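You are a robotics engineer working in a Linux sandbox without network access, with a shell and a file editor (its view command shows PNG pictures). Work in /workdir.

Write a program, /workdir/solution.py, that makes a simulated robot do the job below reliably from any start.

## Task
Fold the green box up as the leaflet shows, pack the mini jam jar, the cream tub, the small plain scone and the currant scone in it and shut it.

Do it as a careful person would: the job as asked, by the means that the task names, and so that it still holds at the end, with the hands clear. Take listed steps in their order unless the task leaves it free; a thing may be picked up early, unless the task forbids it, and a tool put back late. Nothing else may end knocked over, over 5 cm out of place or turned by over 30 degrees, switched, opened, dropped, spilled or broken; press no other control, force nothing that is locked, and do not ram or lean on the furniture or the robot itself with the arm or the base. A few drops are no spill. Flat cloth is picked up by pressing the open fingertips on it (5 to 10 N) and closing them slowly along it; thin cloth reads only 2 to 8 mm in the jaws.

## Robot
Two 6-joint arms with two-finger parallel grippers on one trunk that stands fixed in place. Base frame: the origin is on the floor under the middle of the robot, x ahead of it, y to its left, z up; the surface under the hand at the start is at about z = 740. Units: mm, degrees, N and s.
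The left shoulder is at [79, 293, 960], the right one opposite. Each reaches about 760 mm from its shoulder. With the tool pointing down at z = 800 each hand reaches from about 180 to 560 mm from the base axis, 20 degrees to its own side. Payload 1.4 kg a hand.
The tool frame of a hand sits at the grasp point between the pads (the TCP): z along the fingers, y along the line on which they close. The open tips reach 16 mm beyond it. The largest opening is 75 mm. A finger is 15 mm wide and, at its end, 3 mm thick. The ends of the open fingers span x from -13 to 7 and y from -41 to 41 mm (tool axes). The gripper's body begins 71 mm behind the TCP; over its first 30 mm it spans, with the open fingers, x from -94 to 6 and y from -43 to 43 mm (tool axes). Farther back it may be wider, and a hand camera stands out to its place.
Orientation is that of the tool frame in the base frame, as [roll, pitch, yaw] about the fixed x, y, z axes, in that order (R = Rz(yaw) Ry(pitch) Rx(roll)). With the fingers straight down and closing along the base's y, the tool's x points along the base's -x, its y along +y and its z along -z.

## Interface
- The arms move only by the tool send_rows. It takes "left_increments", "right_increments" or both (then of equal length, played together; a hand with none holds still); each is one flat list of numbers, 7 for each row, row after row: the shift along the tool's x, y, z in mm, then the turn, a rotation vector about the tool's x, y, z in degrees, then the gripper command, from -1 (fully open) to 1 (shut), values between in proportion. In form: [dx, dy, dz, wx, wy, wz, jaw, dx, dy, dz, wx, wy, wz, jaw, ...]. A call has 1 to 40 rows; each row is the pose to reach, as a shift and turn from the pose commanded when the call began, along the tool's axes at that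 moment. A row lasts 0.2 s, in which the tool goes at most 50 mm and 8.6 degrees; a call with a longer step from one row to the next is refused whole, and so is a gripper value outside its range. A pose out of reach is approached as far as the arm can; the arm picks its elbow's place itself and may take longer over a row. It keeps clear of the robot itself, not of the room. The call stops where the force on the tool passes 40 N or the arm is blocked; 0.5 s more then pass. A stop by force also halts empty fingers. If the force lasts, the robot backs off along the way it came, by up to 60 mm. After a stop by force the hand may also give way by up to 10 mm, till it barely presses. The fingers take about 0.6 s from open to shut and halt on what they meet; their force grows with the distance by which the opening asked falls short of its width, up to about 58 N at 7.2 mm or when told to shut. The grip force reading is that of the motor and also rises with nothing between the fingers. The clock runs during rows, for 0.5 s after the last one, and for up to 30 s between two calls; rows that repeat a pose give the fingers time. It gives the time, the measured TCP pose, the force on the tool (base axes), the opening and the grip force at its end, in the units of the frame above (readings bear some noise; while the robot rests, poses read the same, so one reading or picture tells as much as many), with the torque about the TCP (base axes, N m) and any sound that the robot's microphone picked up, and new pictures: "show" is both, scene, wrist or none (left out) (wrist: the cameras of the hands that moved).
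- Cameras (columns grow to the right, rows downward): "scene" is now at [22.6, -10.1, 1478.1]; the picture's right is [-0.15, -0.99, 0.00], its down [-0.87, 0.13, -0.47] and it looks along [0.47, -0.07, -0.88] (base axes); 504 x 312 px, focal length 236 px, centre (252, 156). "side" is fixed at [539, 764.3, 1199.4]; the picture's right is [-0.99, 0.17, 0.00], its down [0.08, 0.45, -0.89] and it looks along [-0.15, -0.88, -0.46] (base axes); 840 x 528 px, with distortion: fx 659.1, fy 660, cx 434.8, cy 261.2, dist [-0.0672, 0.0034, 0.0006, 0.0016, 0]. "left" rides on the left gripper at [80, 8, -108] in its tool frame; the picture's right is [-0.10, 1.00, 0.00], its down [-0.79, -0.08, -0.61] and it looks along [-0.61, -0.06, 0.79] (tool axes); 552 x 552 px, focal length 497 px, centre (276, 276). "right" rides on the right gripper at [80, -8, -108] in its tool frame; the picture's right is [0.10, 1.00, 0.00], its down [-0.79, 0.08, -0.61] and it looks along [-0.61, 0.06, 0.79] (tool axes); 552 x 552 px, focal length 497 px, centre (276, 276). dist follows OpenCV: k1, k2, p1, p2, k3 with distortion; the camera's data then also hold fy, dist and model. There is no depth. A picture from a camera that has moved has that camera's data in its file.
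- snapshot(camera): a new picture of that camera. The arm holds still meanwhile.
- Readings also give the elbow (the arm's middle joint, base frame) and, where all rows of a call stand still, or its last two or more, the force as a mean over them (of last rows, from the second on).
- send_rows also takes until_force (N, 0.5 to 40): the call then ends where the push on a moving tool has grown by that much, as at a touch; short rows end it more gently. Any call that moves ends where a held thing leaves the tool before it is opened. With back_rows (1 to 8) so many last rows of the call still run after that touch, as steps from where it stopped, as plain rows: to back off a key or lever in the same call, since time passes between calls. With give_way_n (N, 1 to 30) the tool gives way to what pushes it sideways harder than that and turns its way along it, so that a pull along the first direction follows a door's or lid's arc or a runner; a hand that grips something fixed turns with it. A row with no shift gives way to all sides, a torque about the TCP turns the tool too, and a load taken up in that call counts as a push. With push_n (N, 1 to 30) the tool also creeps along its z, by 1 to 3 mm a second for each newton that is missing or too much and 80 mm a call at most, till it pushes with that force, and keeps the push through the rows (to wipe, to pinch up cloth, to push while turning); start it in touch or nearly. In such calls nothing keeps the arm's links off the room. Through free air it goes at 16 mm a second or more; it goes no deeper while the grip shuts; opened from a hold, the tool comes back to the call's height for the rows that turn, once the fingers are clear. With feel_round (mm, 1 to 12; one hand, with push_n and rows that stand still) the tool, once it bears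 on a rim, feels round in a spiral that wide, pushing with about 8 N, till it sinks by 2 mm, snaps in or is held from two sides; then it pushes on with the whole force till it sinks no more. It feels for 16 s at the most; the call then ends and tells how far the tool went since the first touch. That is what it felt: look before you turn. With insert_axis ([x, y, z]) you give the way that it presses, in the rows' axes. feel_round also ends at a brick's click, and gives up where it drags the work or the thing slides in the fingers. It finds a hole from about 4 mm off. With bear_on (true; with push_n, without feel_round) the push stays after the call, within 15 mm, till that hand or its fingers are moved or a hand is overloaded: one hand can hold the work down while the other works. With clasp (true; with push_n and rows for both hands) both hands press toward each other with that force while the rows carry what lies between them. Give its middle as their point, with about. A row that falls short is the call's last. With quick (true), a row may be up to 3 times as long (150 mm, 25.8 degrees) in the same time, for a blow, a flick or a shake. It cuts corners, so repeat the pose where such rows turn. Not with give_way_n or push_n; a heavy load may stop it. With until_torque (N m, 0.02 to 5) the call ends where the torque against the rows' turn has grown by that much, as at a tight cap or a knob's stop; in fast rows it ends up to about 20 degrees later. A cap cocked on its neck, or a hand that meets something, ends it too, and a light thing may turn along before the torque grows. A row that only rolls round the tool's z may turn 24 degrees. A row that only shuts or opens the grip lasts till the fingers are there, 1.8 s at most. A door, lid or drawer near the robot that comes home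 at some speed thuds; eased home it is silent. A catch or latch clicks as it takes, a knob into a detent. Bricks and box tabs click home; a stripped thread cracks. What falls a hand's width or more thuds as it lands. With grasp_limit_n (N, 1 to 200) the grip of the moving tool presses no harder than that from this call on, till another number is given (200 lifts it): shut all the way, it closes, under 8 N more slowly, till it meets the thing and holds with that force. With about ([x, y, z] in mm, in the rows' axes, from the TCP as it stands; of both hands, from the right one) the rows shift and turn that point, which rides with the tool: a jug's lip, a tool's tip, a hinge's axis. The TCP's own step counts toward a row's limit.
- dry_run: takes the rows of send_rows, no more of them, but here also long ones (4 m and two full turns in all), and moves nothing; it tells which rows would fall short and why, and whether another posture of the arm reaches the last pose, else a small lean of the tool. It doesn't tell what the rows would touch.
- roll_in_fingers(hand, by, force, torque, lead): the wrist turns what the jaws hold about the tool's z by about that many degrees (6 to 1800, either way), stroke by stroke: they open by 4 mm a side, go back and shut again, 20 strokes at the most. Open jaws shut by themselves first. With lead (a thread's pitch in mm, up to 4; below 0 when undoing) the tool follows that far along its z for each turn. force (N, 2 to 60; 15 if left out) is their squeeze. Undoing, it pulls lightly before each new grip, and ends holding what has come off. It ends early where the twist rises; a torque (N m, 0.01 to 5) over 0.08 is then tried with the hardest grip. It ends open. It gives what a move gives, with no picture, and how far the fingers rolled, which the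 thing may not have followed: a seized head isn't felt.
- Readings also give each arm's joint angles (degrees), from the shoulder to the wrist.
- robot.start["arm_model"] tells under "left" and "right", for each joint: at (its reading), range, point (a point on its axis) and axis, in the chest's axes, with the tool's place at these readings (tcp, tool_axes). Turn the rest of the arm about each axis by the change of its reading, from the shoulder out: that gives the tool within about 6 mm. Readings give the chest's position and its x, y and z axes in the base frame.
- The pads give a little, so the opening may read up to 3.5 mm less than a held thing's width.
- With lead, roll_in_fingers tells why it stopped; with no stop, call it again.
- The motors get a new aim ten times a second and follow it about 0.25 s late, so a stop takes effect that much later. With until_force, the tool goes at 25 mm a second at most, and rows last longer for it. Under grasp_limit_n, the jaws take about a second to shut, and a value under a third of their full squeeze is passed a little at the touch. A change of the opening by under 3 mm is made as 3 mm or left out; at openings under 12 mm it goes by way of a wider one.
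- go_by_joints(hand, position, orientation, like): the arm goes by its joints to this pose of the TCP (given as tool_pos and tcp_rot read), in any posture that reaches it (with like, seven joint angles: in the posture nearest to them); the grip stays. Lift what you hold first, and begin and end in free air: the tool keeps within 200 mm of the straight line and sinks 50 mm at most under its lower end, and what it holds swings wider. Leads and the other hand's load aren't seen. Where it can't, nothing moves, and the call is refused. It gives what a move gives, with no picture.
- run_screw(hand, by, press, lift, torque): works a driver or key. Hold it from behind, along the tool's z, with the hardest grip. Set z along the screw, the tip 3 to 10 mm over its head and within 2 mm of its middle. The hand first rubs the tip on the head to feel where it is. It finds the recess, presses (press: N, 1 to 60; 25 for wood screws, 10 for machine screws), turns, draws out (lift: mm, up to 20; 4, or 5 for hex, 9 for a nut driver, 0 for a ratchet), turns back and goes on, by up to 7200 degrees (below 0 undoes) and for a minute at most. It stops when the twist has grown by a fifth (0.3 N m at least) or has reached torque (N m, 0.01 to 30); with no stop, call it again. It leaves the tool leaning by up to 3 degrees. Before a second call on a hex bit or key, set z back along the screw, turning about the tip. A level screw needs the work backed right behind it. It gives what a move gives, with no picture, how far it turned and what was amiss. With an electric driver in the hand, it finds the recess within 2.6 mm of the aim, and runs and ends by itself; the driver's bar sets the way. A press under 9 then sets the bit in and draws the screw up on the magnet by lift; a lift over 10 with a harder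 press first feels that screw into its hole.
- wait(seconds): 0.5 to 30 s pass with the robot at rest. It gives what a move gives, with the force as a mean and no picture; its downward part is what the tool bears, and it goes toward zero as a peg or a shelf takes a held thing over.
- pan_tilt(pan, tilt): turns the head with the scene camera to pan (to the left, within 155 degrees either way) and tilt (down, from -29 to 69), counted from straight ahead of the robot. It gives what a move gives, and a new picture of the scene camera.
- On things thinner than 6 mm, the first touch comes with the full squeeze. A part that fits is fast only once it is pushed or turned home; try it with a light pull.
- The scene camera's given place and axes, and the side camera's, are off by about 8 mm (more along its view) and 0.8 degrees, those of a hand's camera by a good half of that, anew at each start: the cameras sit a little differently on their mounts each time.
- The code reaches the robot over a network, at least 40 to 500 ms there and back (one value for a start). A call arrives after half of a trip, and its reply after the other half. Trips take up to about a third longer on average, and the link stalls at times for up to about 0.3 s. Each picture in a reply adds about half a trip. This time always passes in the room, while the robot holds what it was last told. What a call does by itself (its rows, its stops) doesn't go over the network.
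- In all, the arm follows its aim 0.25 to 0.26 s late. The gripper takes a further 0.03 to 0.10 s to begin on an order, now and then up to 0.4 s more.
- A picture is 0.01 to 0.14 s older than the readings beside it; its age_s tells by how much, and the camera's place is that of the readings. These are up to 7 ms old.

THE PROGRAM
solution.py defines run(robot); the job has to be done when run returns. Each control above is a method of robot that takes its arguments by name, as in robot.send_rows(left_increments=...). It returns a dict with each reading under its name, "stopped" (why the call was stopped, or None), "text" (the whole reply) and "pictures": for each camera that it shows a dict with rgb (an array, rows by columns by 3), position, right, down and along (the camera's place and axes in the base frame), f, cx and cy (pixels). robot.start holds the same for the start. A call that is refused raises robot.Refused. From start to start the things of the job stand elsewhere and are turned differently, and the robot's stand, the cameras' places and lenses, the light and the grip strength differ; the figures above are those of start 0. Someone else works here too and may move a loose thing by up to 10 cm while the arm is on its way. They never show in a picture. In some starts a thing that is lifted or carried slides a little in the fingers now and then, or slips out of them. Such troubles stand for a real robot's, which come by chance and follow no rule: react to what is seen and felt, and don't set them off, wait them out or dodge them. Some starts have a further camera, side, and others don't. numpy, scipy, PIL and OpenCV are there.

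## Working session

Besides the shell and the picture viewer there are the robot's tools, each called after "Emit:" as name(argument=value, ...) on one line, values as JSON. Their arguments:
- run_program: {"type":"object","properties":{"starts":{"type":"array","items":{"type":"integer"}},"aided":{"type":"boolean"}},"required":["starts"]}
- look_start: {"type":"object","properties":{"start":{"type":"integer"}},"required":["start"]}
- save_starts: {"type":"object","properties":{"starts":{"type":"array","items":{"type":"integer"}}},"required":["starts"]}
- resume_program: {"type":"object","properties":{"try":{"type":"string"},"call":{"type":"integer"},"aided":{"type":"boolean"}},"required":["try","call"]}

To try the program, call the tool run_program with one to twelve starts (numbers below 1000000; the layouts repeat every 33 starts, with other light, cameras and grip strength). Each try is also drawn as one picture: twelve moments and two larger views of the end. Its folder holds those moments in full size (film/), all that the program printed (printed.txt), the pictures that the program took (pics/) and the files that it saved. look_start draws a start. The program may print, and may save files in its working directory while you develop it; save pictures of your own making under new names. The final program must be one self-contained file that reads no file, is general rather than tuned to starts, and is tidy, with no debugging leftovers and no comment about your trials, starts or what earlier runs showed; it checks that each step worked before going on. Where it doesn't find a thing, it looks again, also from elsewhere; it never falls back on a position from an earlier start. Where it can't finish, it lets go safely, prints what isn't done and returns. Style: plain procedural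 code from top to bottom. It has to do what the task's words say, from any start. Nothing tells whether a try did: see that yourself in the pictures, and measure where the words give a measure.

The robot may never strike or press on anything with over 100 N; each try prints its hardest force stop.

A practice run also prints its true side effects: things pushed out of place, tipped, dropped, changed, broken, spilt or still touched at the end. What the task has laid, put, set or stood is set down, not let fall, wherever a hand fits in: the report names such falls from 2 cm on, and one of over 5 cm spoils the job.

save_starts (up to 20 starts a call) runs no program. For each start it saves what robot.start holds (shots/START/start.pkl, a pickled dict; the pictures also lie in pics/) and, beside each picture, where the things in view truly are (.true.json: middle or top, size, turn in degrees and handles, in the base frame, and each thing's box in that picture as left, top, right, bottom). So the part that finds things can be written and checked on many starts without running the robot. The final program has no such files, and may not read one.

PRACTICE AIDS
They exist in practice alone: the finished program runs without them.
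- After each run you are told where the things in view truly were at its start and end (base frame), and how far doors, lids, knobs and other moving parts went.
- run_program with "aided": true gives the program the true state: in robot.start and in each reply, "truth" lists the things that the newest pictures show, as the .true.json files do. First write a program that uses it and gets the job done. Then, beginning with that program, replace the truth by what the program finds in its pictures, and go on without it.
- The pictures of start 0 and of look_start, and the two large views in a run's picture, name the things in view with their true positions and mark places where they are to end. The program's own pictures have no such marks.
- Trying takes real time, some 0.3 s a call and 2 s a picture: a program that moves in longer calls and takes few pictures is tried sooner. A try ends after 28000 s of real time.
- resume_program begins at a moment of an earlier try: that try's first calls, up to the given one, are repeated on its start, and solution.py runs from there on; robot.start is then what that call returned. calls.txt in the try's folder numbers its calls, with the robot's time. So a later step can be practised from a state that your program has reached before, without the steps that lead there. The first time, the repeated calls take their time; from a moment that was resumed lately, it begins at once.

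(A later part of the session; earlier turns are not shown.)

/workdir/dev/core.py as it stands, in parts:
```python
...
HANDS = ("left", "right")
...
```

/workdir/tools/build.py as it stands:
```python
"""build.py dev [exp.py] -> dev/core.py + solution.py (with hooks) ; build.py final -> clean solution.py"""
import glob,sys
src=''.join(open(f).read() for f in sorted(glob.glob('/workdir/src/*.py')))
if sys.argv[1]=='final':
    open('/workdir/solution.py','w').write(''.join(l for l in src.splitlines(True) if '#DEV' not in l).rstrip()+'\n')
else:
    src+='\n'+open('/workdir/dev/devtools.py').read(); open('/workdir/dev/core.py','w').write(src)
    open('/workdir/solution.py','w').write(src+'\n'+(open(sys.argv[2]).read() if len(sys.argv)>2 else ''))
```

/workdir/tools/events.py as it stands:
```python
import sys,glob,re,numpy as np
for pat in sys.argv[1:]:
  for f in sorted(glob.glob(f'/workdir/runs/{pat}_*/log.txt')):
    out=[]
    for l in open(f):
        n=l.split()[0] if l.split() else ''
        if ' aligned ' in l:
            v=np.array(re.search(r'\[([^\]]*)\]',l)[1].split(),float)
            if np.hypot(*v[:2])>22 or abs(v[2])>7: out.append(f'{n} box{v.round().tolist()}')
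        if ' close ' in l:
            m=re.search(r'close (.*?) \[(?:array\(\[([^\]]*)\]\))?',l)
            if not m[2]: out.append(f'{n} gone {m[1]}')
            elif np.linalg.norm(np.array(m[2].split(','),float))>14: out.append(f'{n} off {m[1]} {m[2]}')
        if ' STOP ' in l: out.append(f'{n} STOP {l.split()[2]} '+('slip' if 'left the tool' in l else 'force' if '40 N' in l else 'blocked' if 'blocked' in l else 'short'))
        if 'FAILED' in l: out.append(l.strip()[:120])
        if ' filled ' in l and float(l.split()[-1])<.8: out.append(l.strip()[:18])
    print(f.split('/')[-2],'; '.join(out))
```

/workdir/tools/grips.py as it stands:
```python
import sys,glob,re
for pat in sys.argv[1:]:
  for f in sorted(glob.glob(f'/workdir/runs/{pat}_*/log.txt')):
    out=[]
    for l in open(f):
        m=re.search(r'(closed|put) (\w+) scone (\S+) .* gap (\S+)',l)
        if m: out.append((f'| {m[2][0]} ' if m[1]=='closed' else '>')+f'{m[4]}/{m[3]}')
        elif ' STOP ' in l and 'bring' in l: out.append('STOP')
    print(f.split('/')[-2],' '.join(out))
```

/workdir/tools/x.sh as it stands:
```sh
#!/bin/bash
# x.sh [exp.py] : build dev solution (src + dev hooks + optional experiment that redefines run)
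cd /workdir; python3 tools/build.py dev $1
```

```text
truly, at the start (base frame, mm): green box middle [363.0, 78.0, 741.0], turned -107.0 degrees; mini jam jar middle [515.0, -260.0, 761.0], turned 152.0 degrees; green box inside top [367.0, 77.0, 743.0], turned -107.0 degrees; cream tub middle [320.0, -291.0, 757.0], turned 165.0 degrees; small plain scone middle [488.0, 379.0, 758.0], turned -37.0 degrees; currant scone middle [559.0, 293.0, 758.0], turned 16.0 degrees; striped candy cane middle [299.0, 484.0, 786.0], turned -90.0 degrees; pointed fir biscuit middle [349.0, 522.0, 791.0], turned -90.0 degrees; gingerbread fence middle [299.0, 568.0, 770.0], turned -90.0 degrees; flat-topped fir biscuit middle [349.0, 618.0, 785.0], turned -90.0 degrees; gingerbread side wall middle [399.0, 601.0, 784.0], turned -90.0 degrees; red door biscuit middle [299.0, 651.0, 777.0], turned -90.0 degrees; gingerbread chimney middle [399.0, 487.0, 784.0], turned -90.0 degrees; gingerbread roof panel middle [449.0, 570.0, 798.0], turned -90.0 degrees; slotted biscuit stand middle [399.0, 570.0, 751.0], turned -90.0 degrees; doorway gable middle [499.0, 570.0, 815.0], turned -90.0 degrees
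truly, at the end (base frame, mm): green box middle [388.0, 4.0, 741.0], turned -91.0 degrees; mini jam jar middle [410.0, -14.0, 764.0], turned 147.0 degrees; green box inside top [392.0, 4.0, 743.0], turned -91.0 degrees; cream tub middle [412.0, 46.0, 760.0], turned -174.0 degrees; small plain scone middle [364.0, -38.0, 761.0], turned -50.0 degrees; currant scone middle [364.0, 21.0, 761.0], turned 13.0 degrees; striped candy cane middle [299.0, 484.0, 786.0], turned -90.0 degrees; pointed fir biscuit middle [349.0, 522.0, 791.0], turned -90.0 degrees; gingerbread chimney middle [399.0, 487.0, 784.0], turned -90.0 degrees; gingerbread fence middle [299.0, 568.0, 770.0], turned -90.0 degrees; gingerbread roof panel middle [449.0, 570.0, 798.0], turned -90.0 degrees; flat-topped fir biscuit middle [349.0, 618.0, 785.0], turned -90.0 degrees; gingerbread side wall middle [399.0, 601.0, 784.0], turned -90.0 degrees; slotted biscuit stand middle [399.0, 570.0, 751.0], turned -90.0 degrees; red door biscuit middle [299.0, 651.0, 777.0], turned -90.0 degrees; doorway gable middle [499.0, 570.0, 815.0], turned -90.0 degrees
truly, parts that move: green box right wall top turns from 90 (shut) to 0 (open) degrees: 0 at the start, 0 to 98.6 on the way, 82.3 at the end; green box right front ear turns from 90 (shut) to 0 (open) degrees: -0 at the start, -71.7 to 172 on the way, 89.5 at the end; green box right outer wall turns from 90 (shut) to 0 (open) degrees: 0 at the start, 0 to 90.4 on the way, 89.6 at the end; green box right inner wall turns from 90 (shut) to 0 (open) degrees: 0 at the start, 0 to 109.9 on the way, 97.1 at the end; green box right back ear turns from 90 (shut) to 0 (open) degrees: 0 at the start, 0 to 172 on the way, 89.6 at the end; green box front wall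 turns from 90 (shut) to 0 (open) degrees: 0 at the start, 0 to 159.3 on the way, 89.2 at the end; green box left front ear turns from 90 (shut) to 0 (open) degrees: -0 at the start, -71.7 to 172 on the way, 89.7 at the end; green box back wall turns from 90 (shut) to 0 (open) degrees: -0 at the start, -0 to 91.1 on the way, 91.1 at the end

start 2200: the program ran to its end; ended at 953 s after 478 calls; force stops 0; side effects: none; picture: runs/120_start2200/film.png
truly, at the start (base frame, mm): green box middle [401.0, 99.0, 741.0], turned -122.0 degrees; mini jam jar middle [558.0, -284.0, 761.0], turned 166.0 degrees; green box inside top [405.0, 97.0, 743.0], turned -122.0 degrees; cream tub middle [392.0, -247.0, 757.0], turned 117.0 degrees; small plain scone middle [406.0, 359.0, 758.0], turned -127.0 degrees; currant scone middle [661.0, 426.0, 758.0], turned 3.0 degrees; green box right inner wall middle [291.0, -78.0, 741.0], turned to 0.0 degrees (shut 90.0, open 0.0); green box front wall middle [321.0, 149.0, 741.0], turned to 0.0 degrees (shut 90.0, open 0.0); green box right wall top middle [310.0, -48.0, 741.0], turned to 0.0 degrees (shut 90.0, open 0.0); green box right outer wall middle [329.0, -17.0, 741.0], turned to 0.0 degrees (shut 90.0, open 0.0); green box right back ear middle [413.0, -58.0, 741.0], turned to 0.0 degrees (shut 90.0, open 0.0); green box right front ear middle [255.0, 40.0, 741.0], turned to -0.0 degrees (shut 90.0, open 0.0); green box left front ear middle [389.0, 257.0, 741.0], turned to -0.0 degrees (shut 90.0, open 0.0); green box left outer wall middle [473.0, 215.0, 741.0], turned to 0.0 degrees (shut 90.0, open 0.0); green box right lid wing middle [500.0, -99.0, 741.0], turned to 0.0 degrees (shut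 90.0, open 0.0); green box left wall top middle [493.0, 246.0, 741.0], turned to 0.0 degrees (shut 90.0, open 0.0)
truly, at the end (base frame, mm): green box middle [379.0, 1.0, 741.0], turned -92.0 degrees; mini jam jar middle [356.0, 15.0, 764.0], turned 162.0 degrees; green box inside top [383.0, 0.0, 743.0], turned -92.0 degrees; cream tub middle [401.0, -21.0, 760.0], turned 107.0 degrees; small plain scone middle [355.0, -42.0, 761.0], turned -143.0 degrees; currant scone middle [402.0, 42.0, 761.0], turned -54.0 degrees; striped candy cane middle [399.0, 484.0, 786.0], turned -90.0 degrees; pointed fir biscuit middle [449.0, 522.0, 791.0], turned -90.0 degrees; gingerbread fence middle [399.0, 568.0, 770.0], turned -90.0 degrees; gingerbread chimney middle [499.0, 487.0, 784.0], turned -90.0 degrees; red door biscuit middle [399.0, 651.0, 777.0], turned -90.0 degrees; gingerbread side wall middle [499.0, 601.0, 784.0], turned -90.0 degrees; slotted biscuit stand middle [499.0, 570.0, 751.0], turned -90.0 degrees; gingerbread roof panel middle [549.0, 570.0, 798.0], turned -90.0 degrees; green box left wall top middle [382.0, 101.0, 808.0], turned to 81.9 degrees (shut 90.0, open 0.0); green box right wall top middle [375.0, -100.0, 808.0], turned to 82.9 degrees (shut 90.0, open 0.0)
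truly, parts that move: green box right inner wall turns from 90 (shut) to 0 (open) degrees: 0 at the start, 0 to 109.2 on the way, 96.5 at the end; green box front wall turns from 90 (shut) to 0 (open) degrees: 0 at the start, 0 to 160.3 on the way, 89.2 at the end; green box right wall top turns from 90 (shut) to 0 (open) degrees: 0 at the start, 0 to 98.4 on the way, 82.9 at the end; green box right outer wall turns from 90 (shut) to 0 (open) degrees: 0 at the start, -0.1 to 90.4 on the way, 89.6 at the end; green box right back ear turns from 90 (shut) to 0 (open) degrees: 0 at the start, 0 to 172 on the way, 89.6 at the end; green box right front ear turns from 90 (shut) to 0 (open) degrees: -0 at the start, -74.5 to 172 on the way, 89.5 at the end; green box left front ear turns from 90 (shut) to 0 (open) degrees: -0 at the start, -74.5 to 172 on the way, 89.5 at the end; green box left outer wall turns from 90 (shut) to 0 (open) degrees: 0 at the start, 0 to 90.4 on the way, 89.6 at the end

start 2201: the program ran to its end; ended at 1046 s after 510 calls; force stops 0; side effects: none; picture: runs/120_start2201/film.png
truly, at the start (base frame, mm): green box middle [444.0, 213.0, 742.0], turned -59.0 degrees; mini jam jar middle [505.0, -182.0, 761.0], turned 75.0 degrees; green box inside top [447.0, 215.0, 743.0], turned -59.0 degrees; cream tub middle [433.0, -154.0, 757.0], turned -9.0 degrees; small plain scone middle [620.0, 322.0, 761.0], turned -52.0 degrees; currant scone middle [627.0, 425.0, 761.0], turned 0.0 degrees; green box left outer wall middle [374.0, 331.0, 742.0], turned to 0.0 degrees (shut 90.0, open 0.0); green box left wall top middle [356.0, 362.0, 742.0], turned to -0.0 degrees (shut 90.0, open 0.0); green box left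 front ear middle [299.0, 275.0, 741.0], turned to 0.0 degrees (shut 90.0, open 0.0); green box left inner wall middle [337.0, 393.0, 742.0], turned to 0.0 degrees (shut 90.0, open 0.0); green box left back ear middle [459.0, 370.0, 742.0], turned to 0.0 degrees (shut 90.0, open 0.0); green box front wall middle [362.0, 165.0, 741.0], turned to 0.0 degrees (shut 90.0, open 0.0); green box back wall middle [525.0, 261.0, 741.0], turned to -0.0 degrees (shut 90.0, open 0.0); green box right front ear middle [428.0, 56.0, 742.0], turned to -0.0 degrees (shut 90.0, open 0.0); striped candy cane middle [399.0, 534.0, 786.0], turned -90.0 degrees; green box left lid wing middle [546.0, 409.0, 741.0], turned to 0.0 degrees (shut 90.0, open 0.0)
truly, at the end (base frame, mm): green box middle [386.0, 1.0, 741.0], turned -92.0 degrees; mini jam jar middle [365.0, 18.0, 764.0], turned 58.0 degrees; green box inside top [390.0, 1.0, 743.0], turned -92.0 degrees; cream tub middle [362.0, -43.0, 760.0], turned -81.0 degrees; small plain scone middle [407.0, -15.0, 761.0], turned -78.0 degrees; currant scone middle [409.0, 46.0, 761.0], turned -14.0 degrees; striped candy cane middle [399.0, 534.0, 786.0], turned -90.0 degrees; pointed fir biscuit middle [449.0, 572.0, 791.0], turned -90.0 degrees; gingerbread chimney middle [499.0, 537.0, 784.0], turned -90.0 degrees; gingerbread fence middle [399.0, 618.0, 770.0], turned -90.0 degrees; flat-topped fir biscuit middle [449.0, 668.0, 785.0], turned -90.0 degrees; red door biscuit middle [399.0, 701.0, 777.0], turned -90.0 degrees; green box left wall top middle [389.0, 102.0, 808.0], turned to 82.0 degrees (shut 90.0, open 0.0); gingerbread side wall middle [499.0, 651.0, 784.0], turned -90.0 degrees; green box right wall top middle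 [383.0, -99.0, 808.0], turned to 83.8 degrees (shut 90.0, open 0.0); slotted biscuit stand middle [499.0, 620.0, 751.0], turned -90.0 degrees
truly, parts that move: green box left outer wall turns from 90 (shut) to 0 (open) degrees: 0 at the start, 0 to 90.4 on the way, 89.6 at the end; green box left wall top turns from 90 (shut) to 0 (open) degrees: -0 at the start, -0.3 to 98.4 on the way, 82 at the end; green box left front ear turns from 90 (shut) to 0 (open) degrees: 0 at the start, -74.8 to 172 on the way, 89.5 at the end; green box left inner wall turns from 90 (shut) to 0 (open) degrees: 0 at the start, 0 to 109.7 on the way, 97.3 at the end; green box left back ear turns from 90 (shut) to 0 (open) degrees: 0 at the start, -1.2 to 170.4 on the way, 89.6 at the end; green box front wall turns from 90 (shut) to 0 (open) degrees: 0 at the start, 0 to 160.3 on the way, 89.2 at the end; green box back wall turns from 90 (shut) to 0 (open) degrees: -0 at the start, -0 to 91.1 on the way, 91.1 at the end; green box right front ear turns from 90 (shut) to 0 (open) degrees: -0 at the start, -74.8 to 172 on the way, 89.5 at the end

start 2202: the program ran to its end; ended at 942 s after 466 calls; force stops 0; side effects: none; picture: runs/120_start2202/film.png
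truly, at the start (base frame, mm): green box middle [396.0, -3.0, 741.0], turned -83.0 degrees; mini jam jar middle [533.0, -450.0, 761.0], turned -31.0 degrees; green box inside top [400.0, -3.0, 743.0], turned -83.0 degrees; cream tub middle [476.0, -316.0, 757.0], turned -110.0 degrees; small plain scone middle [584.0, 181.0, 760.0], turned 50.0 degrees; currant scone middle [527.0, 287.0, 758.0], turned -121.0 degrees; striped candy cane middle [349.0, 384.0, 786.0], turned -90.0 degrees; gingerbread fence middle [349.0, 468.0, 770.0], turned -90.0 degrees; pointed fir biscuit middle [399.0, 422.0, 791.0], turned -90.0 degrees; red door biscuit middle [349.0, 551.0, 777.0], turned -90.0 degrees; flat-topped fir biscuit middle [399.0, 518.0, 785.0], turned -90.0 degrees; gingerbread chimney middle [449.0, 387.0, 784.0], turned -90.0 degrees; gingerbread side wall middle [449.0, 501.0, 784.0], turned -90.0 degrees; green box right front ear middle [319.0, -141.0, 741.0], turned to -0.0 degrees (shut 90.0, open 0.0); gingerbread roof panel middle [499.0, 470.0, 798.0], turned -90.0 degrees; slotted biscuit stand middle [449.0, 470.0, 751.0], turned -90.0 degrees
truly, at the end (base frame, mm): green box middle [385.0, -29.0, 741.0], turned -91.0 degrees; mini jam jar middle [408.0, -50.0, 764.0], turned -10.0 degrees; green box inside top [389.0, -29.0, 743.0], turned -91.0 degrees; cream tub middle [412.0, 13.0, 760.0], turned -106.0 degrees; small plain scone middle [364.0, -10.0, 761.0], turned 62.0 degrees; currant scone middle [360.0, -71.0, 761.0], turned -124.0 degrees; striped candy cane middle [349.0, 384.0, 786.0], turned -90.0 degrees; gingerbread fence middle [349.0, 468.0, 770.0], turned -90.0 degrees; pointed fir biscuit middle [399.0, 422.0, 791.0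], turned -90.0 degrees; red door biscuit middle [349.0, 551.0, 777.0], turned -90.0 degrees; flat-topped fir biscuit middle [399.0, 518.0, 785.0], turned -90.0 degrees; gingerbread chimney middle [449.0, 387.0, 784.0], turned -90.0 degrees; gingerbread side wall middle [449.0, 501.0, 784.0], turned -90.0 degrees; gingerbread roof panel middle [499.0, 470.0, 798.0], turned -90.0 degrees; slotted biscuit stand middle [449.0, 470.0, 751.0], turned -90.0 degrees; doorway gable middle [549.0, 470.0, 815.0], turned -90.0 degrees
truly, parts that move: green box right front ear turns from 90 (shut) to 0 (open) degrees: -0 at the start, -77 to 172 on the way, 89.5 at the end; green box right outer wall turns from 90 (shut) to 0 (open) degrees: -0 at the start, -0 to 90.4 on the way, 89.6 at the end; green box right wall top turns from 90 (shut) to 0 (open) degrees: 0 at the start, 0 to 98.3 on the way, 82.7 at the end; green box front wall turns from 90 (shut) to 0 (open) degrees: 0 at the start, 0 to 161 on the way, 89.2 at the end; green box back wall turns from 90 (shut) to 0 (open) degrees: -0 at the start, -0.1 to 91.1 on the way, 91.1 at the end; green box left outer wall turns from 90 (shut) to 0 (open) degrees: -0 at the start, -0 to 90.4 on the way, 89.6 at the end; green box left front ear turns from 90 (shut) to 0 (open) degrees: -0 at the start, -77 to 172 on the way, 89.5 at the end; green box left back ear turns from 90 (shut) to 0 (open) degrees: 0 at the start, -1.2 to 169.4 on the way, 89.6 at the end

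start 2203: the program ran to its end; ended at 924 s after 467 calls; force stops 0; side effects: none; picture: runs/120_start2203/film.png
truly, at the start (base frame, mm): green box middle [390.0, 30.0, 741.0], turned -89.0 degrees; mini jam jar middle [422.0, -294.0, 761.0], turned -10.0 degrees; green box inside top [394.0, 30.0, 743.0], turned -89.0 degrees; cream tub middle [518.0, -263.0, 757.0], turned -53.0 degrees; small plain scone middle [592.0, 225.0, 758.0], turned 76.0 degrees; currant scone middle [330.0, 327.0, 758.0], turned 57.0 degrees; green box right front ear middle [298.0, -98.0, 741.0], turned to -0.0 degrees (shut 90.0, open 0.0); green box right wall top middle [392.0, -143.0, 741.0], turned to 0.0 degrees (shut 90.0, open 0.0); green box right outer wall middle [391.0, -106.0, 741.0], turned to 0.0 degrees (shut 90.0, open 0.0); green box right inner wall middle [392.0, -179.0, 741.0], turned to 0.0 degrees (shut 90.0, open 0.0); green box left front ear middle [295.0, 156.0, 741.0], turned to -0.0 degrees (shut 90.0, open 0.0); green box left outer wall middle [388.0, 167.0, 741.0], turned to 0.0 degrees (shut 90.0, open 0.0); green box front wall middle [295.0, 29.0, 741.0], turned to 0.0 degrees (shut 90.0, open 0.0); green box left wall top middle [388.0, 203.0, 741.0], turned to 0.0 degrees (shut 90.0, open 0.0); green box right back ear middle [484.0, -96.0, 741.0], turned to 0.0 degrees (shut 90.0, open 0.0); green box left inner wall middle [387.0, 239.0, 741.0], turned to 0.0 degrees (shut 90.0, open 0.0)
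truly, at the end (base frame, mm): green box middle [385.0, 6.0, 741.0], turned -91.0 degrees; mini jam jar middle [408.0, -13.0, 764.0], turned -13.0 degrees; green box inside top [389.0, 6.0, 743.0], turned -91.0 degrees; cream tub middle [362.0, -38.0, 760.0], turned -61.0 degrees; small plain scone middle [408.0, 48.0, 761.0], turned 103.0 degrees; currant scone middle [358.0, 25.0, 761.0], turned 31.0 degrees; striped candy cane middle [349.0, 434.0, 786.0], turned -90.0 degrees; pointed fir biscuit middle [399.0, 472.0, 791.0], turned -90.0 degrees; gingerbread fence middle [349.0, 518.0, 770.0], turned -90.0 degrees; gingerbread chimney middle [449.0, 437.0, 784.0], turned -90.0 degrees; flat-topped fir biscuit middle [399.0, 568.0, 785.0], turned -90.0 degrees; red door biscuit middle [349.0, 601.0, 777.0], turned -90.0 degrees; gingerbread side wall middle [449.0, 551.0, 784.0], turned -90.0 degrees; gingerbread roof panel middle [499.0, 520.0, 798.0], turned -90.0 degrees; slotted biscuit stand middle [449.0, 520.0, 751.0], turned -90.0 degrees; doorway gable middle [549.0, 520.0, 815.0], turned -90.0 degrees
truly, parts that move: green box right front ear turns from 90 (shut) to 0 (open) degrees: -0 at the start, -70.4 to 172 on the way, 89.6 at the end; green box right wall top turns from 90 (shut) to 0 (open) degrees: 0 at the start, 0 to 98.5 on the way, 81.2 at the end; green box right outer wall turns from 90 (shut) to 0 (open) degrees: 0 at the start, 0 to 90.4 on the way, 89.6 at the end; green box right inner wall turns from 90 (shut) to 0 (open) degrees: 0 at the start, 0 to 106.5 on the way, 98.1 at the end; green box left front ear turns from 90 (shut) to 0 (open) degrees: -0 at the start, -70.4 to 172 on the way, 89.5 at the end; green box left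 outer wall turns from 90 (shut) to 0 (open) degrees: 0 at the start, 0 to 90.4 on the way, 89.6 at the end; green box front wall turns from 90 (shut) to 0 (open) degrees: 0 at the start, 0 to 159.2 on the way, 89.2 at the end; green box left wall top turns from 90 (shut) to 0 (open) degrees: 0 at the start, -0.5 to 98.2 on the way, 82.7 at the end

start 2204: the program ran to its end; ended at 932 s after 474 calls; force stops 0; side effects: none; picture: runs/120_start2204/film.png
truly, at the start (base frame, mm): green box middle [457.0, 42.0, 741.0], turned -96.0 degrees; mini jam jar middle [290.0, -259.0, 761.0], turned 164.0 degrees; green box inside top [461.0, 42.0, 743.0], turned -96.0 degrees; cream tub middle [424.0, -299.0, 757.0], turned -113.0 degrees; small plain scone middle [603.0, 259.0, 758.0], turned 43.0 degrees; currant scone middle [299.0, 279.0, 758.0], turned -99.0 degrees; green box right front ear middle [351.0, -75.0, 741.0], turned to -0.0 degrees (shut 90.0, open 0.0); green box right wall top middle [439.0, -129.0, 741.0], turned to 0.0 degrees (shut 90.0, open 0.0); green box right outer wall middle [443.0, -93.0, 741.0], turned to 0.0 degrees (shut 90.0, open 0.0); green box right inner wall middle [435.0, -165.0, 741.0], turned to 0.0 degrees (shut 90.0, open 0.0); green box left front ear middle [377.0, 179.0, 741.0], turned to -0.0 degrees (shut 90.0, open 0.0); green box front wall middle [363.0, 52.0, 741.0], turned to 0.0 degrees (shut 90.0, open 0.0); green box right back ear middle [536.0, -94.0, 741.0], turned to 0.0 degrees (shut 90.0, open 0.0); green box left outer wall middle [471.0, 178.0, 741.0], turned to 0.0 degrees (shut 90.0, open 0.0); green box left wall top middle [475.0, 214.0, 741.0], turned to 0.0 degrees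 (shut 90.0, open 0.0); green box left inner wall middle [479.0, 250.0, 741.0], turned to 0.0 degrees (shut 90.0, open 0.0)
truly, at the end (base frame, mm): green box middle [396.0, 9.0, 741.0], turned -91.0 degrees; mini jam jar middle [420.0, -11.0, 764.0], turned 109.0 degrees; green box inside top [400.0, 9.0, 743.0], turned -91.0 degrees; cream tub middle [373.0, -37.0, 760.0], turned -115.0 degrees; small plain scone middle [372.0, 26.0, 761.0], turned 47.0 degrees; currant scone middle [417.0, 52.0, 761.0], turned -47.0 degrees; striped candy cane middle [349.0, 434.0, 786.0], turned -90.0 degrees; pointed fir biscuit middle [399.0, 472.0, 791.0], turned -90.0 degrees; gingerbread fence middle [349.0, 518.0, 770.0], turned -90.0 degrees; gingerbread chimney middle [449.0, 437.0, 784.0], turned -90.0 degrees; flat-topped fir biscuit middle [399.0, 568.0, 785.0], turned -90.0 degrees; red door biscuit middle [349.0, 601.0, 777.0], turned -90.0 degrees; gingerbread side wall middle [449.0, 551.0, 784.0], turned -90.0 degrees; gingerbread roof panel middle [499.0, 520.0, 798.0], turned -90.0 degrees; slotted biscuit stand middle [449.0, 520.0, 751.0], turned -90.0 degrees; doorway gable middle [549.0, 520.0, 815.0], turned -90.0 degrees
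truly, parts that move: green box right front ear turns from 90 (shut) to 0 (open) degrees: -0 at the start, -71.4 to 172 on the way, 89.5 at the end; green box right wall top turns from 90 (shut) to 0 (open) degrees: 0 at the start, 0 to 98.5 on the way, 83 at the end; green box right outer wall turns from 90 (shut) to 0 (open) degrees: 0 at the start, 0 to 90.4 on the way, 89.6 at the end; green box right inner wall turns from 90 (shut) to 0 (open) degrees: 0 at the start, 0 to 106.8 on the way, 96.3 at the end; green box left front ear turns from 90 (shut) to 0 (open) degrees: -0 at the start, -71.4 to 172 on the way, 89.6 at the end; green box front wall turns from 90 (shut) to 0 (open) degrees: 0 at the start, 0 to 159.4 on the way, 89.2 at the end; green box right back ear turns from 90 (shut) to 0 (open) degrees: 0 at the start, 0 to 172 on the way, 89.6 at the end; green box left outer wall turns from 90 (shut) to 0 (open) degrees: 0 at the start, 0 to 90.4 on the way, 89.6 at the end
```

```bash
cd /workdir; python3 tools/events.py 120 | cut -c1-260; python3 tools/grips.py 120 | cut -c1-200; tail -45 runs/120_start664/log.txt | cut -c1-220
```

```text
120_start2113 #79 STOP bring_blank/drag blocked; #80 STOP bring_blank/drag blocked
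120_start2129 #388 STOP holds/set_jaws slip
120_start2200 #330 STOP grip/set_jaws slip
120_start2201 #91 STOP grip/set_jaws slip
120_start2202 #70 STOP grip/set_jaws slip
120_start2203 
120_start2204 
120_start664 #308 FAILED <run_path>.Failed: the left side wall does not lock ['run:2278', 'fold_box:1995', 'lock_sides:1979', 'seat_s
120_start683 #91 STOP grip/set_jaws slip; #345 STOP grip/set_jaws slip
120_start689 
120_start722 #54 STOP grip/set_jaws slip; #462 STOP holds/set_jaws slip
120_start788 #422 STOP grip/set_jaws slip
120_start2113 | s 41.9/3.1 >41.9/2.4 STOP STOP | f 43.2/2.9 >43.2/2.2 | s 42.9/2.0 >42.9/1.9
120_start2129 | f 42.2/3.1 >42.1/3.4 | s 42.2/3.0 >42.1/2.9 | f 43.2/2.0 >43.2/2.5 | s 42.9/2.5 >41.5/3.3
120_start2200 | f 42.0/3.6 >42.0/2.6 | s 40.6/3.1 >40.6/4.0 | f 43.4/2.4 >43.4/2.1
120_start2201 | s 41.7/2.4 >41.7/2.7 | f 40.9/2.9 >40.9/3.3 | f 43.1/1.5 >43.1/2.1 | s 42.0/3.1 >42.0/2.9
120_start2202 | f 41.9/3.1 >41.9/3.0 | s 40.3/5.4 >40.3/4.7 | f 43.2/2.5 >43.2/2.2 | s 43.8/2.1 >43.8/2.0
120_start2203 | f 41.9/3.5 >41.9/2.7 | s 43.4/2.4 >43.4/2.0 | s 41.9/2.8 >41.9/2.5 | f 42.5/2.4 >42.5/2.5
120_start2204 | s 42.0/2.3 >42.0/3.4 | f 43.5/2.4 >43.5/2.4 | f 42.2/3.6 >42.2/2.6 | s 42.0/3.1 >42.0/3.0
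120_start664 | s 41.8/3.6 >41.8/1.9
120_start683 | s 42.0/3.2 >42.0/2.3 | f 41.0/2.9 >41.0/3.2 | f 40.8/3.4 >40.8/3.5 | s 43.2/2.2 >43.2/2.3
120_start689 | f 42.2/3.3 >42.2/3.4 | s 41.9/2.7 >41.9/3.5 | s 42.2/3.2 >41.9/2.4 | f 41.9/2.6 >41.9/2.6 | s 42.2/3.3 >42.2/3.3
120_start722 | f 42.2/3.1 >42.2/2.8 | s 41.2/4.1 >41.2/3.6 | s 42.2/3.4 >42.2/3.6 | f 43.5/2.1 >43.5/2.1 | s 41.8/3.6 >38.6/6.1
120_start788 | f 42.1/3.2 >42.1/2.5 | s 42.7/2.6 >42.7/3.0 | s 42.1/2.9 >42.1/3.6 | f 42.1/3.2 >41.9/2.5 | s 41.4/4.1 >41.4/3.6
#209 CMP  [-34.8 387.1   0.1] d[8.2 8.1 0.1] Fr=88 Ba=24 lFrEa=94/92 lBaEa=90? rFrEa=-37 rBaEa=87/89
#212 ear l tip [-98.5  84.9  49.3] err [1.1 0.5 1.3] F [-1.  -3.7  0. ] gap 2.2 
#218 aligned [2.2 3.  0.5] [('back', 40, 28)]
#218 CMP  [-34.9 387.4  -0. ] d[ 8.1  8.4 -0. ] Fr=88 Ba=31 lFrEa=94/92 lBaEa=90? rFrEa=-37 rBaEa=87/89
#221 ear l tip [-99.   78.4  51.9] err [ 0.6 -0.2  1.5] F [-0.4 -3.1  1.2] gap 2.2 
#227 aligned [3.  3.8 1. ] [('back', 44, 28)]
#227 CMP  [-34.8 387.5   0. ] d[8.2 8.5 0. ] Fr=88 Ba=36 lFrEa=94/92 lBaEa=91? rFrEa=-37 rBaEa=87/89
#231 aligned [2.2 1.5 1. ] [('back', 36, 29)]
#231 CMP  [ -0.9 387.3   0.4] d[7.1 8.3 0.4] Fr=88 Ba=35 lFrEa=94/92 lBaEa=91? rFrEa=-37 rBaEa=87/89
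#240 aligned [9.8 0.8 0. ] [('left outer', 40, 42)]
#240 CMP  [  7.4 383.6  -0.1] d[ 7.4  8.6 -0.1] Fr=88 Ba=34 lOu=42/40 lFrEa=94/92 lBaEa=91? rFrEa=-37 rBaEa=87/89
#244 aligned [-0.8  0.   0. ] [('floor', 0, 3)]
#244 CMP  [  6.9 382.9  -0.1] d[ 6.9  6.9 -0.1] Fr=88? Ba=34? lOu=42/40 lFrEa=94/92 lBaEa=91/89 rFrEa=-37 rBaEa=87/89
#244 SAVED fold_left
#247 front l tip [-57.8 -62.5  40.6] err [ 0.2 -0.1 -1. ] F [-1.2 -0.2  1.5] gap 2.5 
#250 aligned [-2.2  0.8 -1. ] [('back', 34, 29)]
#250 CMP  [ -0.1 386.1  -0.1] d[ 6.9  7.1 -0.1] Fr=88 Ba=33 lOu=42/40 lFrEa=94/92 lBaEa=91/89 rFrEa=-37 rBaEa=87?
#256 aligned [-4.5  4.5 -1.5] [('right front ear', 94, 93)]
#256 CMP  [ -0.5 385.8  -0.3] d[ 6.5  7.8 -0.3] Fr=88 Ba=34 lOu=42/40 lFrEa=94/92 lBaEa=91/89 rFrEa=93/92 rBaEa=87?
#265 aligned [-9.8  1.5  0.5] [('right outer', 40, 42)]
#265 CMP  [ -9.  383.9   0.2] d[7.  7.9 0.2] Fr=88 Ba=34 lOu=42/40 lFrEa=94/91 lBaEa=91/89 rOu=42? rFrEa=93 rBaEa=87?
#265 SAVED fold_right
#268 ear r tip [98.2 77.1 53.9] err [-1.5  0.6  2.8] F [ 2.1 -4.7  0.4] gap 2.2 
#274 aligned [-0.8  3.8 -0. ] [('left outer', 42, 43)]
#274 CMP  [ -7.6 384.6   0.5] d[7.4 8.6 0.5] Fr=88 Ba=90 lOu=41? lFrEa=94? lBaEa=91? rOu=42/40 rFrEa=93 rBaEa=87/90
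#274 SAVED stand_back_wall
#286 pinched l tip [-98.4  13.9  21.2] err [1.1 2.5 4.2] F [ 1.1  1.  -0.9] gap 8.6 
#287 12 l tip [-99.8  13.9  20.4] err [-0.3  2.5  6.4] F [-1.9 -6.2 21. ] gap 8.6 
#288 17 l tip [-100.6   13.2   19.4] err [-1.1  1.8  5.4] F [-2.4 -7.9 25.5] gap 8.6 
#289 21 l tip [-102.4   10.9   15.9] err [-2.9 -0.5  1.9] F [-1.4 -5.4 25.3] gap 8.6 
#290 24 l tip [-103.6    9.8   14.7] err [-4.1 -1.7  0.7] F [-1.6 -4.9 28.2] gap 8.6 
#294 EXTRA {'heard': 'click, click'}
#294 TEXT heard: click, click
#294 pinched l tip [-98.6  13.5  20.7] err [0.9 2.1 3.7] F [ 0.4 -2.3  6.6] gap 9.4 
#295 12 l tip [-99.8  12.1  12.9] err [-0.3  0.7 -1.1] F [ 0.5 -0.8 14.2] gap 9.4 
#296 17 l tip [-100.5   11.4   12.6] err [-1.  -0.  -1.4] F [ 0.6  1.7 17.3] gap 9.4 
#297 21 l tip [-102.     9.9   11.1] err [-2.5 -1.6 -2.9] F [ 0.1 -1.5 20.8] gap 9.4 
#298 24 l tip [-103.3    7.9    9.3] err [-3.7 -3.5 -4.7] F [ 0.8 -0.7 24.2] gap 9.4 
#302 pinched l tip [-98.9  10.4  16.6] err [ 0.6 -1.  -0.4] F [ 2.  -1.6  4.9] gap 9.4 
#303 12 l tip [-99.7   9.6  11.6] err [-0.2 -1.8 -2.4] F [ 0.6 -0.4 14.7] gap 9.4 
#304 17 l tip [-100.3    8.3   10.9] err [-0.8 -3.1 -3.1] F [ 0.3 -1.6 18.7] gap 9.4 
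#305 21 l tip [-101.4    7.4    9.9] err [-1.8 -4.  -4.1] F [ 0.8 -2.4 20.9] gap 9.4 
#306 24 l tip [-103.2    5.2    8. ] err [-3.6 -6.2 -6. ] F [-0.3 -1.2 23.2] gap 9.4 
#308 FAILED <run_path>.Failed: the left side wall does not lock ['run:2278', 'fold_box:1995', 'lock_sides:1979', 'seat_side:1931']
#308 SAVED failed
```

```bash
cd /workdir && for d in runs/1[012]*_start*; do [ -f $d/log.txt ] && grep -A1 "TEXT heard" $d/log.txt | grep -v "^--" | awk '{ if ($2=="TEXT") {h=$0; sub(/.*heard: /,"",h); printf "%s => ", h} else print $2 }'; done | sort | uniq -c | sort -rn | head -30; grep -n "def note_truth" -A22 dev/*.py src/*.py tools/*.py 2>/dev/null | head -50; sed -n 286,296p runs/120_start664/calls.txt | cut -c1-200
```

```text
    133 click, click => 12
      1 thud => STOP
      1 click, click => pinched
dev/core.py:2298:def note_truth(r):
dev/core.py-2299-    extra = [k for k in r if not k.startswith(('left', 'right', 'chest', 'head')) and k not in ('clock', 'stopped', 'text', 'pictures', 'truth', 'taken', 'arm_model', 'stops so far')]
dev/core.py-2300-    if extra: log('EXTRA', {k: r[k] for k in extra})
dev/core.py-2301-    for l in r.get('text', '').split('\n'):
dev/core.py-2302-        if any(w in l for w in ('sound', 'click', 'thud', 'heard', 'microphone')): log('TEXT', l[:200])
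dev/core.py-2303-    if r.get('truth') and r.get('pictures'):
dev/core.py-2304-        TRUTH.clear(); TRUTH.update({t['name']: t for t in r['truth']})
dev/core.py-2305-def short(n): return ''.join(w[0] if w in ('left', 'right') else w[:2].capitalize() for w in n.replace(' wall', '').replace('lid wing', 'wing').replace(' flap', '').split())
dev/core.py-2306-def truth(tag=''):
dev/core.py-2307-    b = TRUTH.get('green box')
dev/core.py-2308-    log(tag, 'TRUTH', ' '.join(f"{short(n[10:])}={t['now']:.0f}" for n, t in sorted(TRUTH.items()) if 'now' in t and abs(t['now']) > 0.7), b and (-b['centre'][1], b['centre'][0], b['centre'][2], b['yaw'] + 90, b['tilt']))
dev/core.py-2309-def estimate(tag=''):
dev/core.py-2310-    log(tag, 'EST', ' '.join(f"{short(n)}={crease(n):.0f}" for n in sorted(CREASE) if abs(crease(n)) > 0.7), S.x[BOX])
dev/core.py-2311-def state(h, tag=''):
dev/core.py-2312-    log(tag, h[0], 'tip', to_box(tip(h)), 'err', tip(h) - here(h)[:3], 'F', TABLE_AXES @ S.reply[h + '_force'], 'gap', S.reply[h + '_finger_gap'], S.reply.get('sound', ''))
dev/core.py-2313-def show_fit(shot, pixels, met, change, prior):
dev/core.py-2314-    if not SHOW[0]: return
dev/core.py-2315-    log('fit', shot.camera, f'{met.sum()}/{len(met)}', change[:9])
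dev/core.py-2316-    im = shot.rgb[..., ::-1].copy(); im[shot.hidden > 0] //= 2
dev/core.py-2317-    for p, m in zip(pixels, met): cv2.circle(im, (int(p[0]), int(p[1])), 1, (0, 255, 255) if m else (0, 0, 255), -1)
dev/core.py-2318-    os.makedirs('fit', exist_ok=True); cv2.imwrite(f'fit/{S.calls:03d}_{shot.camera}.jpg', im)
dev/core.py-2319-def save(name):
dev/core.py-2320-    pickle.dump({k: v for k, v in S.__dict__.items() if k not in ('robot', 'reply')}, open(name + '.pkl', 'wb')); log('SAVED', name)
--
dev/devtools.py:9:def note_truth(r):
dev/devtools.py-10-    extra = [k for k in r if not k.startswith(('left', 'right', 'chest', 'head')) and k not in ('clock', 'stopped', 'text', 'pictures', 'truth', 'taken', 'arm_model', 'stops so far')]
dev/devtools.py-11-    if extra: log('EXTRA', {k: r[k] for k in extra})
dev/devtools.py-12-    for l in r.get('text', '').split('\n'):
dev/devtools.py-13-        if any(w in l for w in ('sound', 'click', 'thud', 'heard', 'microphone')): log('TEXT', l[:200])
dev/devtools.py-14-    if r.get('truth') and r.get('pictures'):
dev/devtools.py-15-        TRUTH.clear(); TRUTH.update({t['name']: t for t in r['truth']})
dev/devtools.py-16-def short(n): return ''.join(w[0] if w in ('left', 'right') else w[:2].capitalize() for w in n.replace(' wall', '').replace('lid wing', 'wing').replace(' flap', '').split())
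dev/devtools.py-17-def truth(tag=''):
dev/devtools.py-18-    b = TRUTH.get('green box')
dev/devtools.py-19-    log(tag, 'TRUTH', ' '.join(f"{short(n[10:])}={t['now']:.0f}" for n, t in sorted(TRUTH.items()) if 'now' in t and abs(t['now']) > 0.7), b and (-b['centre'][1], b['centre'][0], b['centre'][2], b['yaw'] + 90, b['tilt']))
dev/devtools.py-20-def estimate(tag=''):
dev/devtools.py-21-    log(tag, 'EST', ' '.join(f"{short(n)}={crease(n):.0f}" for n in sorted(CREASE) if abs(crease(n)) > 0.7), S.x[BOX])
dev/devtools.py-22-def state(h, tag=''):
dev/devtools.py-23-    log(tag, h[0], 'tip', to_box(tip(h)), 'err', tip(h) - here(h)[:3], 'F', TABLE_AXES @ S.reply[h + '_force'], 'gap', S.reply[h + '_finger_gap'], S.reply.get('sound', ''))
dev/devtools.py-24-def show_fit(shot, pixels, met, change, prior):
dev/devtools.py-25-    if not SHOW[0]: return
dev/devtools.py-26-    log('fit', shot.camera, f'{met.sum()}/{len(met)}', change[:9])
dev/devtools.py-27-    im = shot.rgb[..., ::-1].copy(); im[shot.hidden > 0] //= 2
dev/devtools.py-28-    for p, m in zip(pixels, met): cv2.circle(im, (int(p[0]), int(p[1])), 1, (0, 255, 255) if m else (0, 0, 255), -1)
dev/devtools.py-29-    os.makedirs('fit', exist_ok=True); cv2.imwrite(f'fit/{S.calls:03d}_{shot.camera}.jpg', im)
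dev/devtools.py-30-def save(name):
dev/devtools.py-31-    pickle.dump({k: v for k, v in S.__dict__.items() if k not in ('robot', 'reply')}, open(name + '.pkl', 'wb')); log('SAVED', name)
286 605.0 s send_rows
287 606.6 s send_rows
288 608.0 s send_rows
289 609.1 s send_rows
290 610.0 s send_rows
291 611.7 s send_rows
292 613.6 s send_rows
293 615.5 s send_rows
294 616.7 s send_rows
295 618.9 s send_rows
296 620.0 s send_rows
```

```bash
cd /workdir && for d in runs/1[12]*_start*; do [ -f $d/log.txt ] && grep -E "pinched|^#[0-9]+ (12|17|21|24) [lr] tip" $d/log.txt | awk -v d=$(basename $d) 'BEGIN{printf "%s ", d} {if ($2=="pinched") printf "| %s %s: ", $3, $NF; else printf "%s ", $2} END{print ""}'; done | awk 'NF>1' | cut -c1-150
```

```text
115_start684 | l 9.2: 12 | r 9.2: 12 
115_start685 | l 9.3: 12 | r 9.3: 12 
115_start686 | l 9.4: 12 | r 9.4: 12 
115_start687 | l 9.2: 12 | r 9.2: 12 
115_start688 | l 9.2: 12 | r 9.2: 12 
115_start689 | l 9.3: 12 | r 9.3: 12 
115_start690 | l 9.1: 12 | r 9.1: 12 
115_start691 | l 9.2: 12 | r 9.2: 12 
115_start692 | l 9.3: 12 | r 9.0: 12 
115_start711 | l 9.2: 12 | r 9.2: 12 
115_start716 | l 9.2: 12 | r 9.2: 12 
115_start722 | l 9.1: 12 | r 9.1: 12 
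117_start2113 | l 9.1: 12 | r 9.1: 12 
117_start2120 | l 8.6: 12 17 21 24 | l 9.1: 12 | r 9.2: 12 
117_start2129 | l 9.3: 12 | r 9.2: 12 
117_start664 | l 9.4: 12 | r 9.4: 12 
117_start683 | l 9.1: 12 | r 9.1: 12 
117_start689 | l 8.6: 12 17 21 24 | l 9.3: 12 | r 9.3: 12 
119_start722 | l 9.1: 12 | r 9.1: 12 
119_start755 | l 9.1: 12 | r 9.1: 12 
119_start788 | l 8.8: 12 17 21 24 | l 9.4: 12 | r 9.2: 12 
120_start2113 | l 9.1: 12 | r 9.3: 12 
120_start2129 | l 9.2: 12 | r 9.2: 12 
120_start2200 | l 9.1: 12 | r 9.1: 12 
120_start2201 | l 9.2: 12 | r 9.2: 12 
120_start2202 | l 9.0: 12 | r 9.3: 12 
120_start2203 | l 9.3: 12 | r 9.3: 12 
120_start2204 | l 9.1: 12 | r 9.1: 12 
120_start664 | l 8.6: 12 17 21 24 | l 9.4: 12 17 21 24 | l 9.4: 12 17 21 24 
120_start683 | l 9.1: 12 | r 9.1: 12 
120_start689 | l 9.3: 12 | r 9.3: 12 
120_start722 | l 9.1: 12 | r 9.1: 12 
120_start788 | l 9.2: 12 | r 9.2: 12 
```

```bash
cd /workdir && grep -B3 -A4 " feel " runs/120_*/log.txt | cut -c1-230; grep -B2 -A3 "blocked" runs/120_start2113/log.txt | cut -c1-250; grep -h " carry " runs/120_*/log.txt | awk '{print $3, $4}' | sort | uniq -c
```

```text
runs/120_start2129/log.txt-#381 close second scone [array([ 2.4, -1.2])] [array([-304.7,  639.2])]
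runs/120_start2129/log.txt-#384 there second scone 0.61 0.61
runs/120_start2129/log.txt-#386 closed second scone 2.5 l tip [-299.2  246.3    7.8] err [ 1.1 -2.1 -4.2] F [-0.2 -0.1  0.1] gap 42.9 
runs/120_start2129/log.txt:#387 feel 45.0 0.9
runs/120_start2129/log.txt-#388 EXTRA {'stopped in row 3 (left hand)': 'the held thing left the tool; the commanded pose is now the measured one'}
runs/120_start2129/log.txt-#388 STOP holds/set_jaws stopped in row 3 (left hand): the held thing left the tool; the commanded pose is now the measured one []
runs/120_start2129/log.txt-#389 carry 40 0 283 1.0
runs/120_start2129/log.txt-#391 aligned [1.5 3.8 0. ] []
--
runs/120_start722/log.txt-#456 close second scone [array([-4.6, -2.3])] [array([353.3, 406.9])]
runs/120_start722/log.txt-#458 there second scone 0.63 0.63
runs/120_start722/log.txt-#460 closed second scone 3.6 r tip [507.8  16.6   9.1] err [-2.8 -1.8 -2.9] F [-0.6 -0.7  1.2] gap 41.8 
runs/120_start722/log.txt:#461 feel 42.6 1.0
runs/120_start722/log.txt-#462 EXTRA {'stopped in row 3 (right hand)': 'the held thing left the tool; the commanded pose is now the measured one'}
runs/120_start722/log.txt-#462 STOP holds/set_jaws stopped in row 3 (right hand): the held thing left the tool; the commanded pose is now the measured one []
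runs/120_start722/log.txt-#463 carry 40 0 289 1.0
runs/120_start722/log.txt-#465 aligned [ 3.   3.  -0.2] []
#76 spotted {'jar': array([413., 408.]), 'tub': array([355., 516.]), 'first scone': array([-397.,  663.]), 'second scone': array([-511.,  687.])} []
#76 pair [array([-332.,  391.,    3.,    0.,  -25.,    0.]), array([-88., 614.,   3.,   0.,  29., -37.])]
#79 EXTRA {'stopped in row 13 (right hand)': 'the arm was blocked (hand on something outside); the commanded pose is now the measured one'}
#79 STOP bring_blank/drag stopped in row 13 (right hand): the arm was blocked (hand on something outside); the commanded pose is now the measured one []
#80 EXTRA {'stopped in row 5 (right hand)': 'the arm was blocked (hand on something outside); the commanded pose is now the measured one'}
#80 STOP bring_blank/drag stopped in row 5 (right hand): the arm was blocked (hand on something outside); the commanded pose is now the measured one []
#81 dragged [-207.7  500.  -134.6] -> [-195.2  488.9 -119.6]
#87 CMP  [-178.1  484.1 -121.5] d[  -4.1    1.1 -360.5]
#88 spotted {'jar': array([414., 408.]), 'tub': array([355., 516.]), 'first scone': array([-395.,  661.]), 'second scone': array([-510.,  689.])} []
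      2 100 60
      3 40 -130
      1 40 -60
     72 40 0
      3 40 60
      6 66 0
      1 66 60
```

```bash
cd /workdir && cat exp/e23.py | head -30; cat > exp/e24.py <<'EOF'
def run(robot):
    r = robot.start
    for k in range(6):
        print(k, r["clock"], [(r[h + "_finger_gap"], r[h + "_grasp_force"]) for h in HANDS])
        r = robot.wait(seconds=0.5)
EOF
tools/x.sh exp/e24.py; sed -n 458,463p runs/120_start722/calls.txt; sed -n 384,389p runs/120_start2129/calls.txt
```

```text
def run(robot):
    restore(robot, '/workdir/runs/117_start689/lock_sides.pkl')
    for h in HANDS: take_stock(h)
    for h in HANDS: S.arm[h].goal[6] = 75
    move('left', changed(here('left'), z=200))
    for h in HANDS: jump(h, rest_pose(h))
    S.things['first scone'] = np.array([-519., 638])
    global spot_things
    plain = spot_things
    def spot_things(shot, kind, places, least, likely=(), shyness=0.8):
        fit, clutter = thing_scores(shot, kind, places)
        for p in plain(shot, kind, places, 0.1, likely, 0.3):
            k = np.linalg.norm(places - p, axis=2) < 6
            log('CAND', shot.camera, p, round(fit[k].max(), 2), round(clutter[k].mean(), 2))
        return plain(shot, kind, places, least, likely, shyness)
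    find_things(['first scone'])
    log('RES', S.things)
    for leans in (BACK_LEANS, FRONT_LEANS, (5, 14, 32, 42)): log('BEST', best_grasp('first scone', S.things['first scone'], HANDS, leans))
458 951.4 s snapshot
459 952.9 s send_rows
460 956.6 s send_rows
461 958.2 s send_rows
462 959.8 s send_rows
463 961.2 s send_rows
384 886.4 s snapshot
385 888.3 s send_rows
386 892.2 s send_rows
387 893.7 s send_rows
388 894.8 s send_rows
389 896.4 s send_rows
```

Emit:
resume_program(try="120_start722", call=461)

```text
start 722: the program ran to its end; ended at 965 s after 6 calls; force stops 0; side effects: tea fruit is still touched; picture: runs/121_start722/film.png
truly, at the start (base frame, mm): green box middle [471.0, 192.0, 742.0], turned -47.0 degrees; mini jam jar middle [352.0, -271.0, 761.0], turned -131.0 degrees; green box inside top [474.0, 195.0, 744.0], turned -47.0 degrees; cream tub middle [219.0, 62.0, 757.0], turned 8.0 degrees; small plain scone middle [273.0, 431.0, 758.0], turned -168.0 degrees; currant scone middle [447.0, 449.0, 758.0], turned 175.0 degrees; green box left front ear middle [316.0, 222.0, 742.0], turned to -0.0 degrees (shut 90.0, open 0.0); green box left inner wall middle [329.0, 345.0, 742.0], turned to 0.1 degrees (shut 90.0, open 0.0); green box left wall top middle [353.0, 319.0, 742.0], turned to 0.1 degrees (shut 90.0, open 0.0); green box left outer wall middle [378.0, 292.0, 742.0], turned to 0.2 degrees (shut 90.0, open 0.0); green box front wall middle [402.0, 128.0, 743.0], turned to 0.0 degrees (shut 90.0, open 0.0); green box left back ear middle [453.0, 349.0, 742.0], turned to 0.2 degrees (shut 90.0, open 0.0); striped candy cane middle [299.0, 534.0, 786.0], turned -90.0 degrees; green box right front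 ear middle [490.0, 35.0, 744.0], turned to 1.2 degrees (shut 90.0, open 0.0); gingerbread chimney middle [399.0, 537.0, 784.0], turned -90.0 degrees; pointed fir biscuit middle [349.0, 572.0, 791.0], turned -90.0 degrees
truly, at the end (base frame, mm): green box middle [380.0, 154.0, 741.0], turned -89.0 degrees; mini jam jar middle [406.0, 136.0, 764.0], turned -135.0 degrees; green box inside top [384.0, 154.0, 743.0], turned -89.0 degrees; cream tub middle [361.0, 110.0, 760.0], turned -169.0 degrees; small plain scone middle [399.0, 197.0, 761.0], turned 119.0 degrees; currant scone middle [411.0, -355.0, 784.0], turned -21.0 degrees; leaflet middle [590.0, -194.0, 873.0], turned -80.0 degrees; striped candy cane middle [299.0, 534.0, 786.0], turned -90.0 degrees; green box left lid wing middle [440.0, 272.0, 868.0], turned to 0.1 degrees (shut 90.0, open 0.0); green box left wall top middle [378.0, 254.0, 808.0], turned to 80.5 degrees (shut 90.0, open 0.0); gingerbread chimney middle [399.0, 537.0, 784.0], turned -90.0 degrees; pointed fir biscuit middle [349.0, 572.0, 791.0], turned -90.0 degrees; green box left front ear middle [344.0, 254.0, 774.0], turned to 89.6 degrees (shut 90.0, open 0.0); green box tuck flap middle [443.0, 155.0, 957.0], turned to 0.0 degrees (shut 90.0, open 0.0); green box left outer wall middle [378.0, 258.0, 775.0], turned to 89.7 degrees (shut 90.0, open 0.0); green box left inner wall middle [378.0, 250.0, 776.0], turned to 98.8 degrees (shut 90.0, open 0.0)
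truly, parts that move: green box left front ear turns from 90 (shut) to 0 (open) degrees: -0 at the start, -72.4 to 172 on the way, 89.6 at the end; green box left inner wall turns from 90 (shut) to 0 (open) degrees: 0.1 at the start, 0 to 110.2 on the way, 98.8 at the end; green box left wall top turns from 90 (shut) to 0 (open) degrees: 0.1 at the start, 0 to 99.1 on the way, 80.5 at the end; green box left outer wall turns from 90 (shut) to 0 (open) degrees: 0.2 at the start, -0.1 to 90.4 on the way, 89.7 at the end; green box front wall turns from 90 (shut) to 0 (open) degrees: 0 at the start, 0 to 159.6 on the way, 89.2 at the end; green box left back ear turns from 90 (shut) to 0 (open) degrees: 0.2 at the start, 0.2 to 172 on the way, 89.6 at the end; green box right front ear turns from 90 (shut) to 0 (open) degrees: 1.2 at the start, -72.4 to 172 on the way, 89.5 at the end; green box back wall turns from 90 (shut) to 0 (open) degrees: 0.1 at the start, -0.1 to 92.2 on the way, 90.2 at the end
0 958.2 [(74.5, 0.0), (42.6, 1.3)]
1 959.2 [(74.5, 0.1), (42.0, 2.8)]
2 960.3 [(74.5, 0.1), (42.0, 2.9)]
3 961.3 [(74.5, 0.0), (42.0, 2.1)]
4 962.4 [(74.5, 0.1), (42.0, 2.7)]
5 963.4 [(74.5, 0.2), (42.0, 3.1)]
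```

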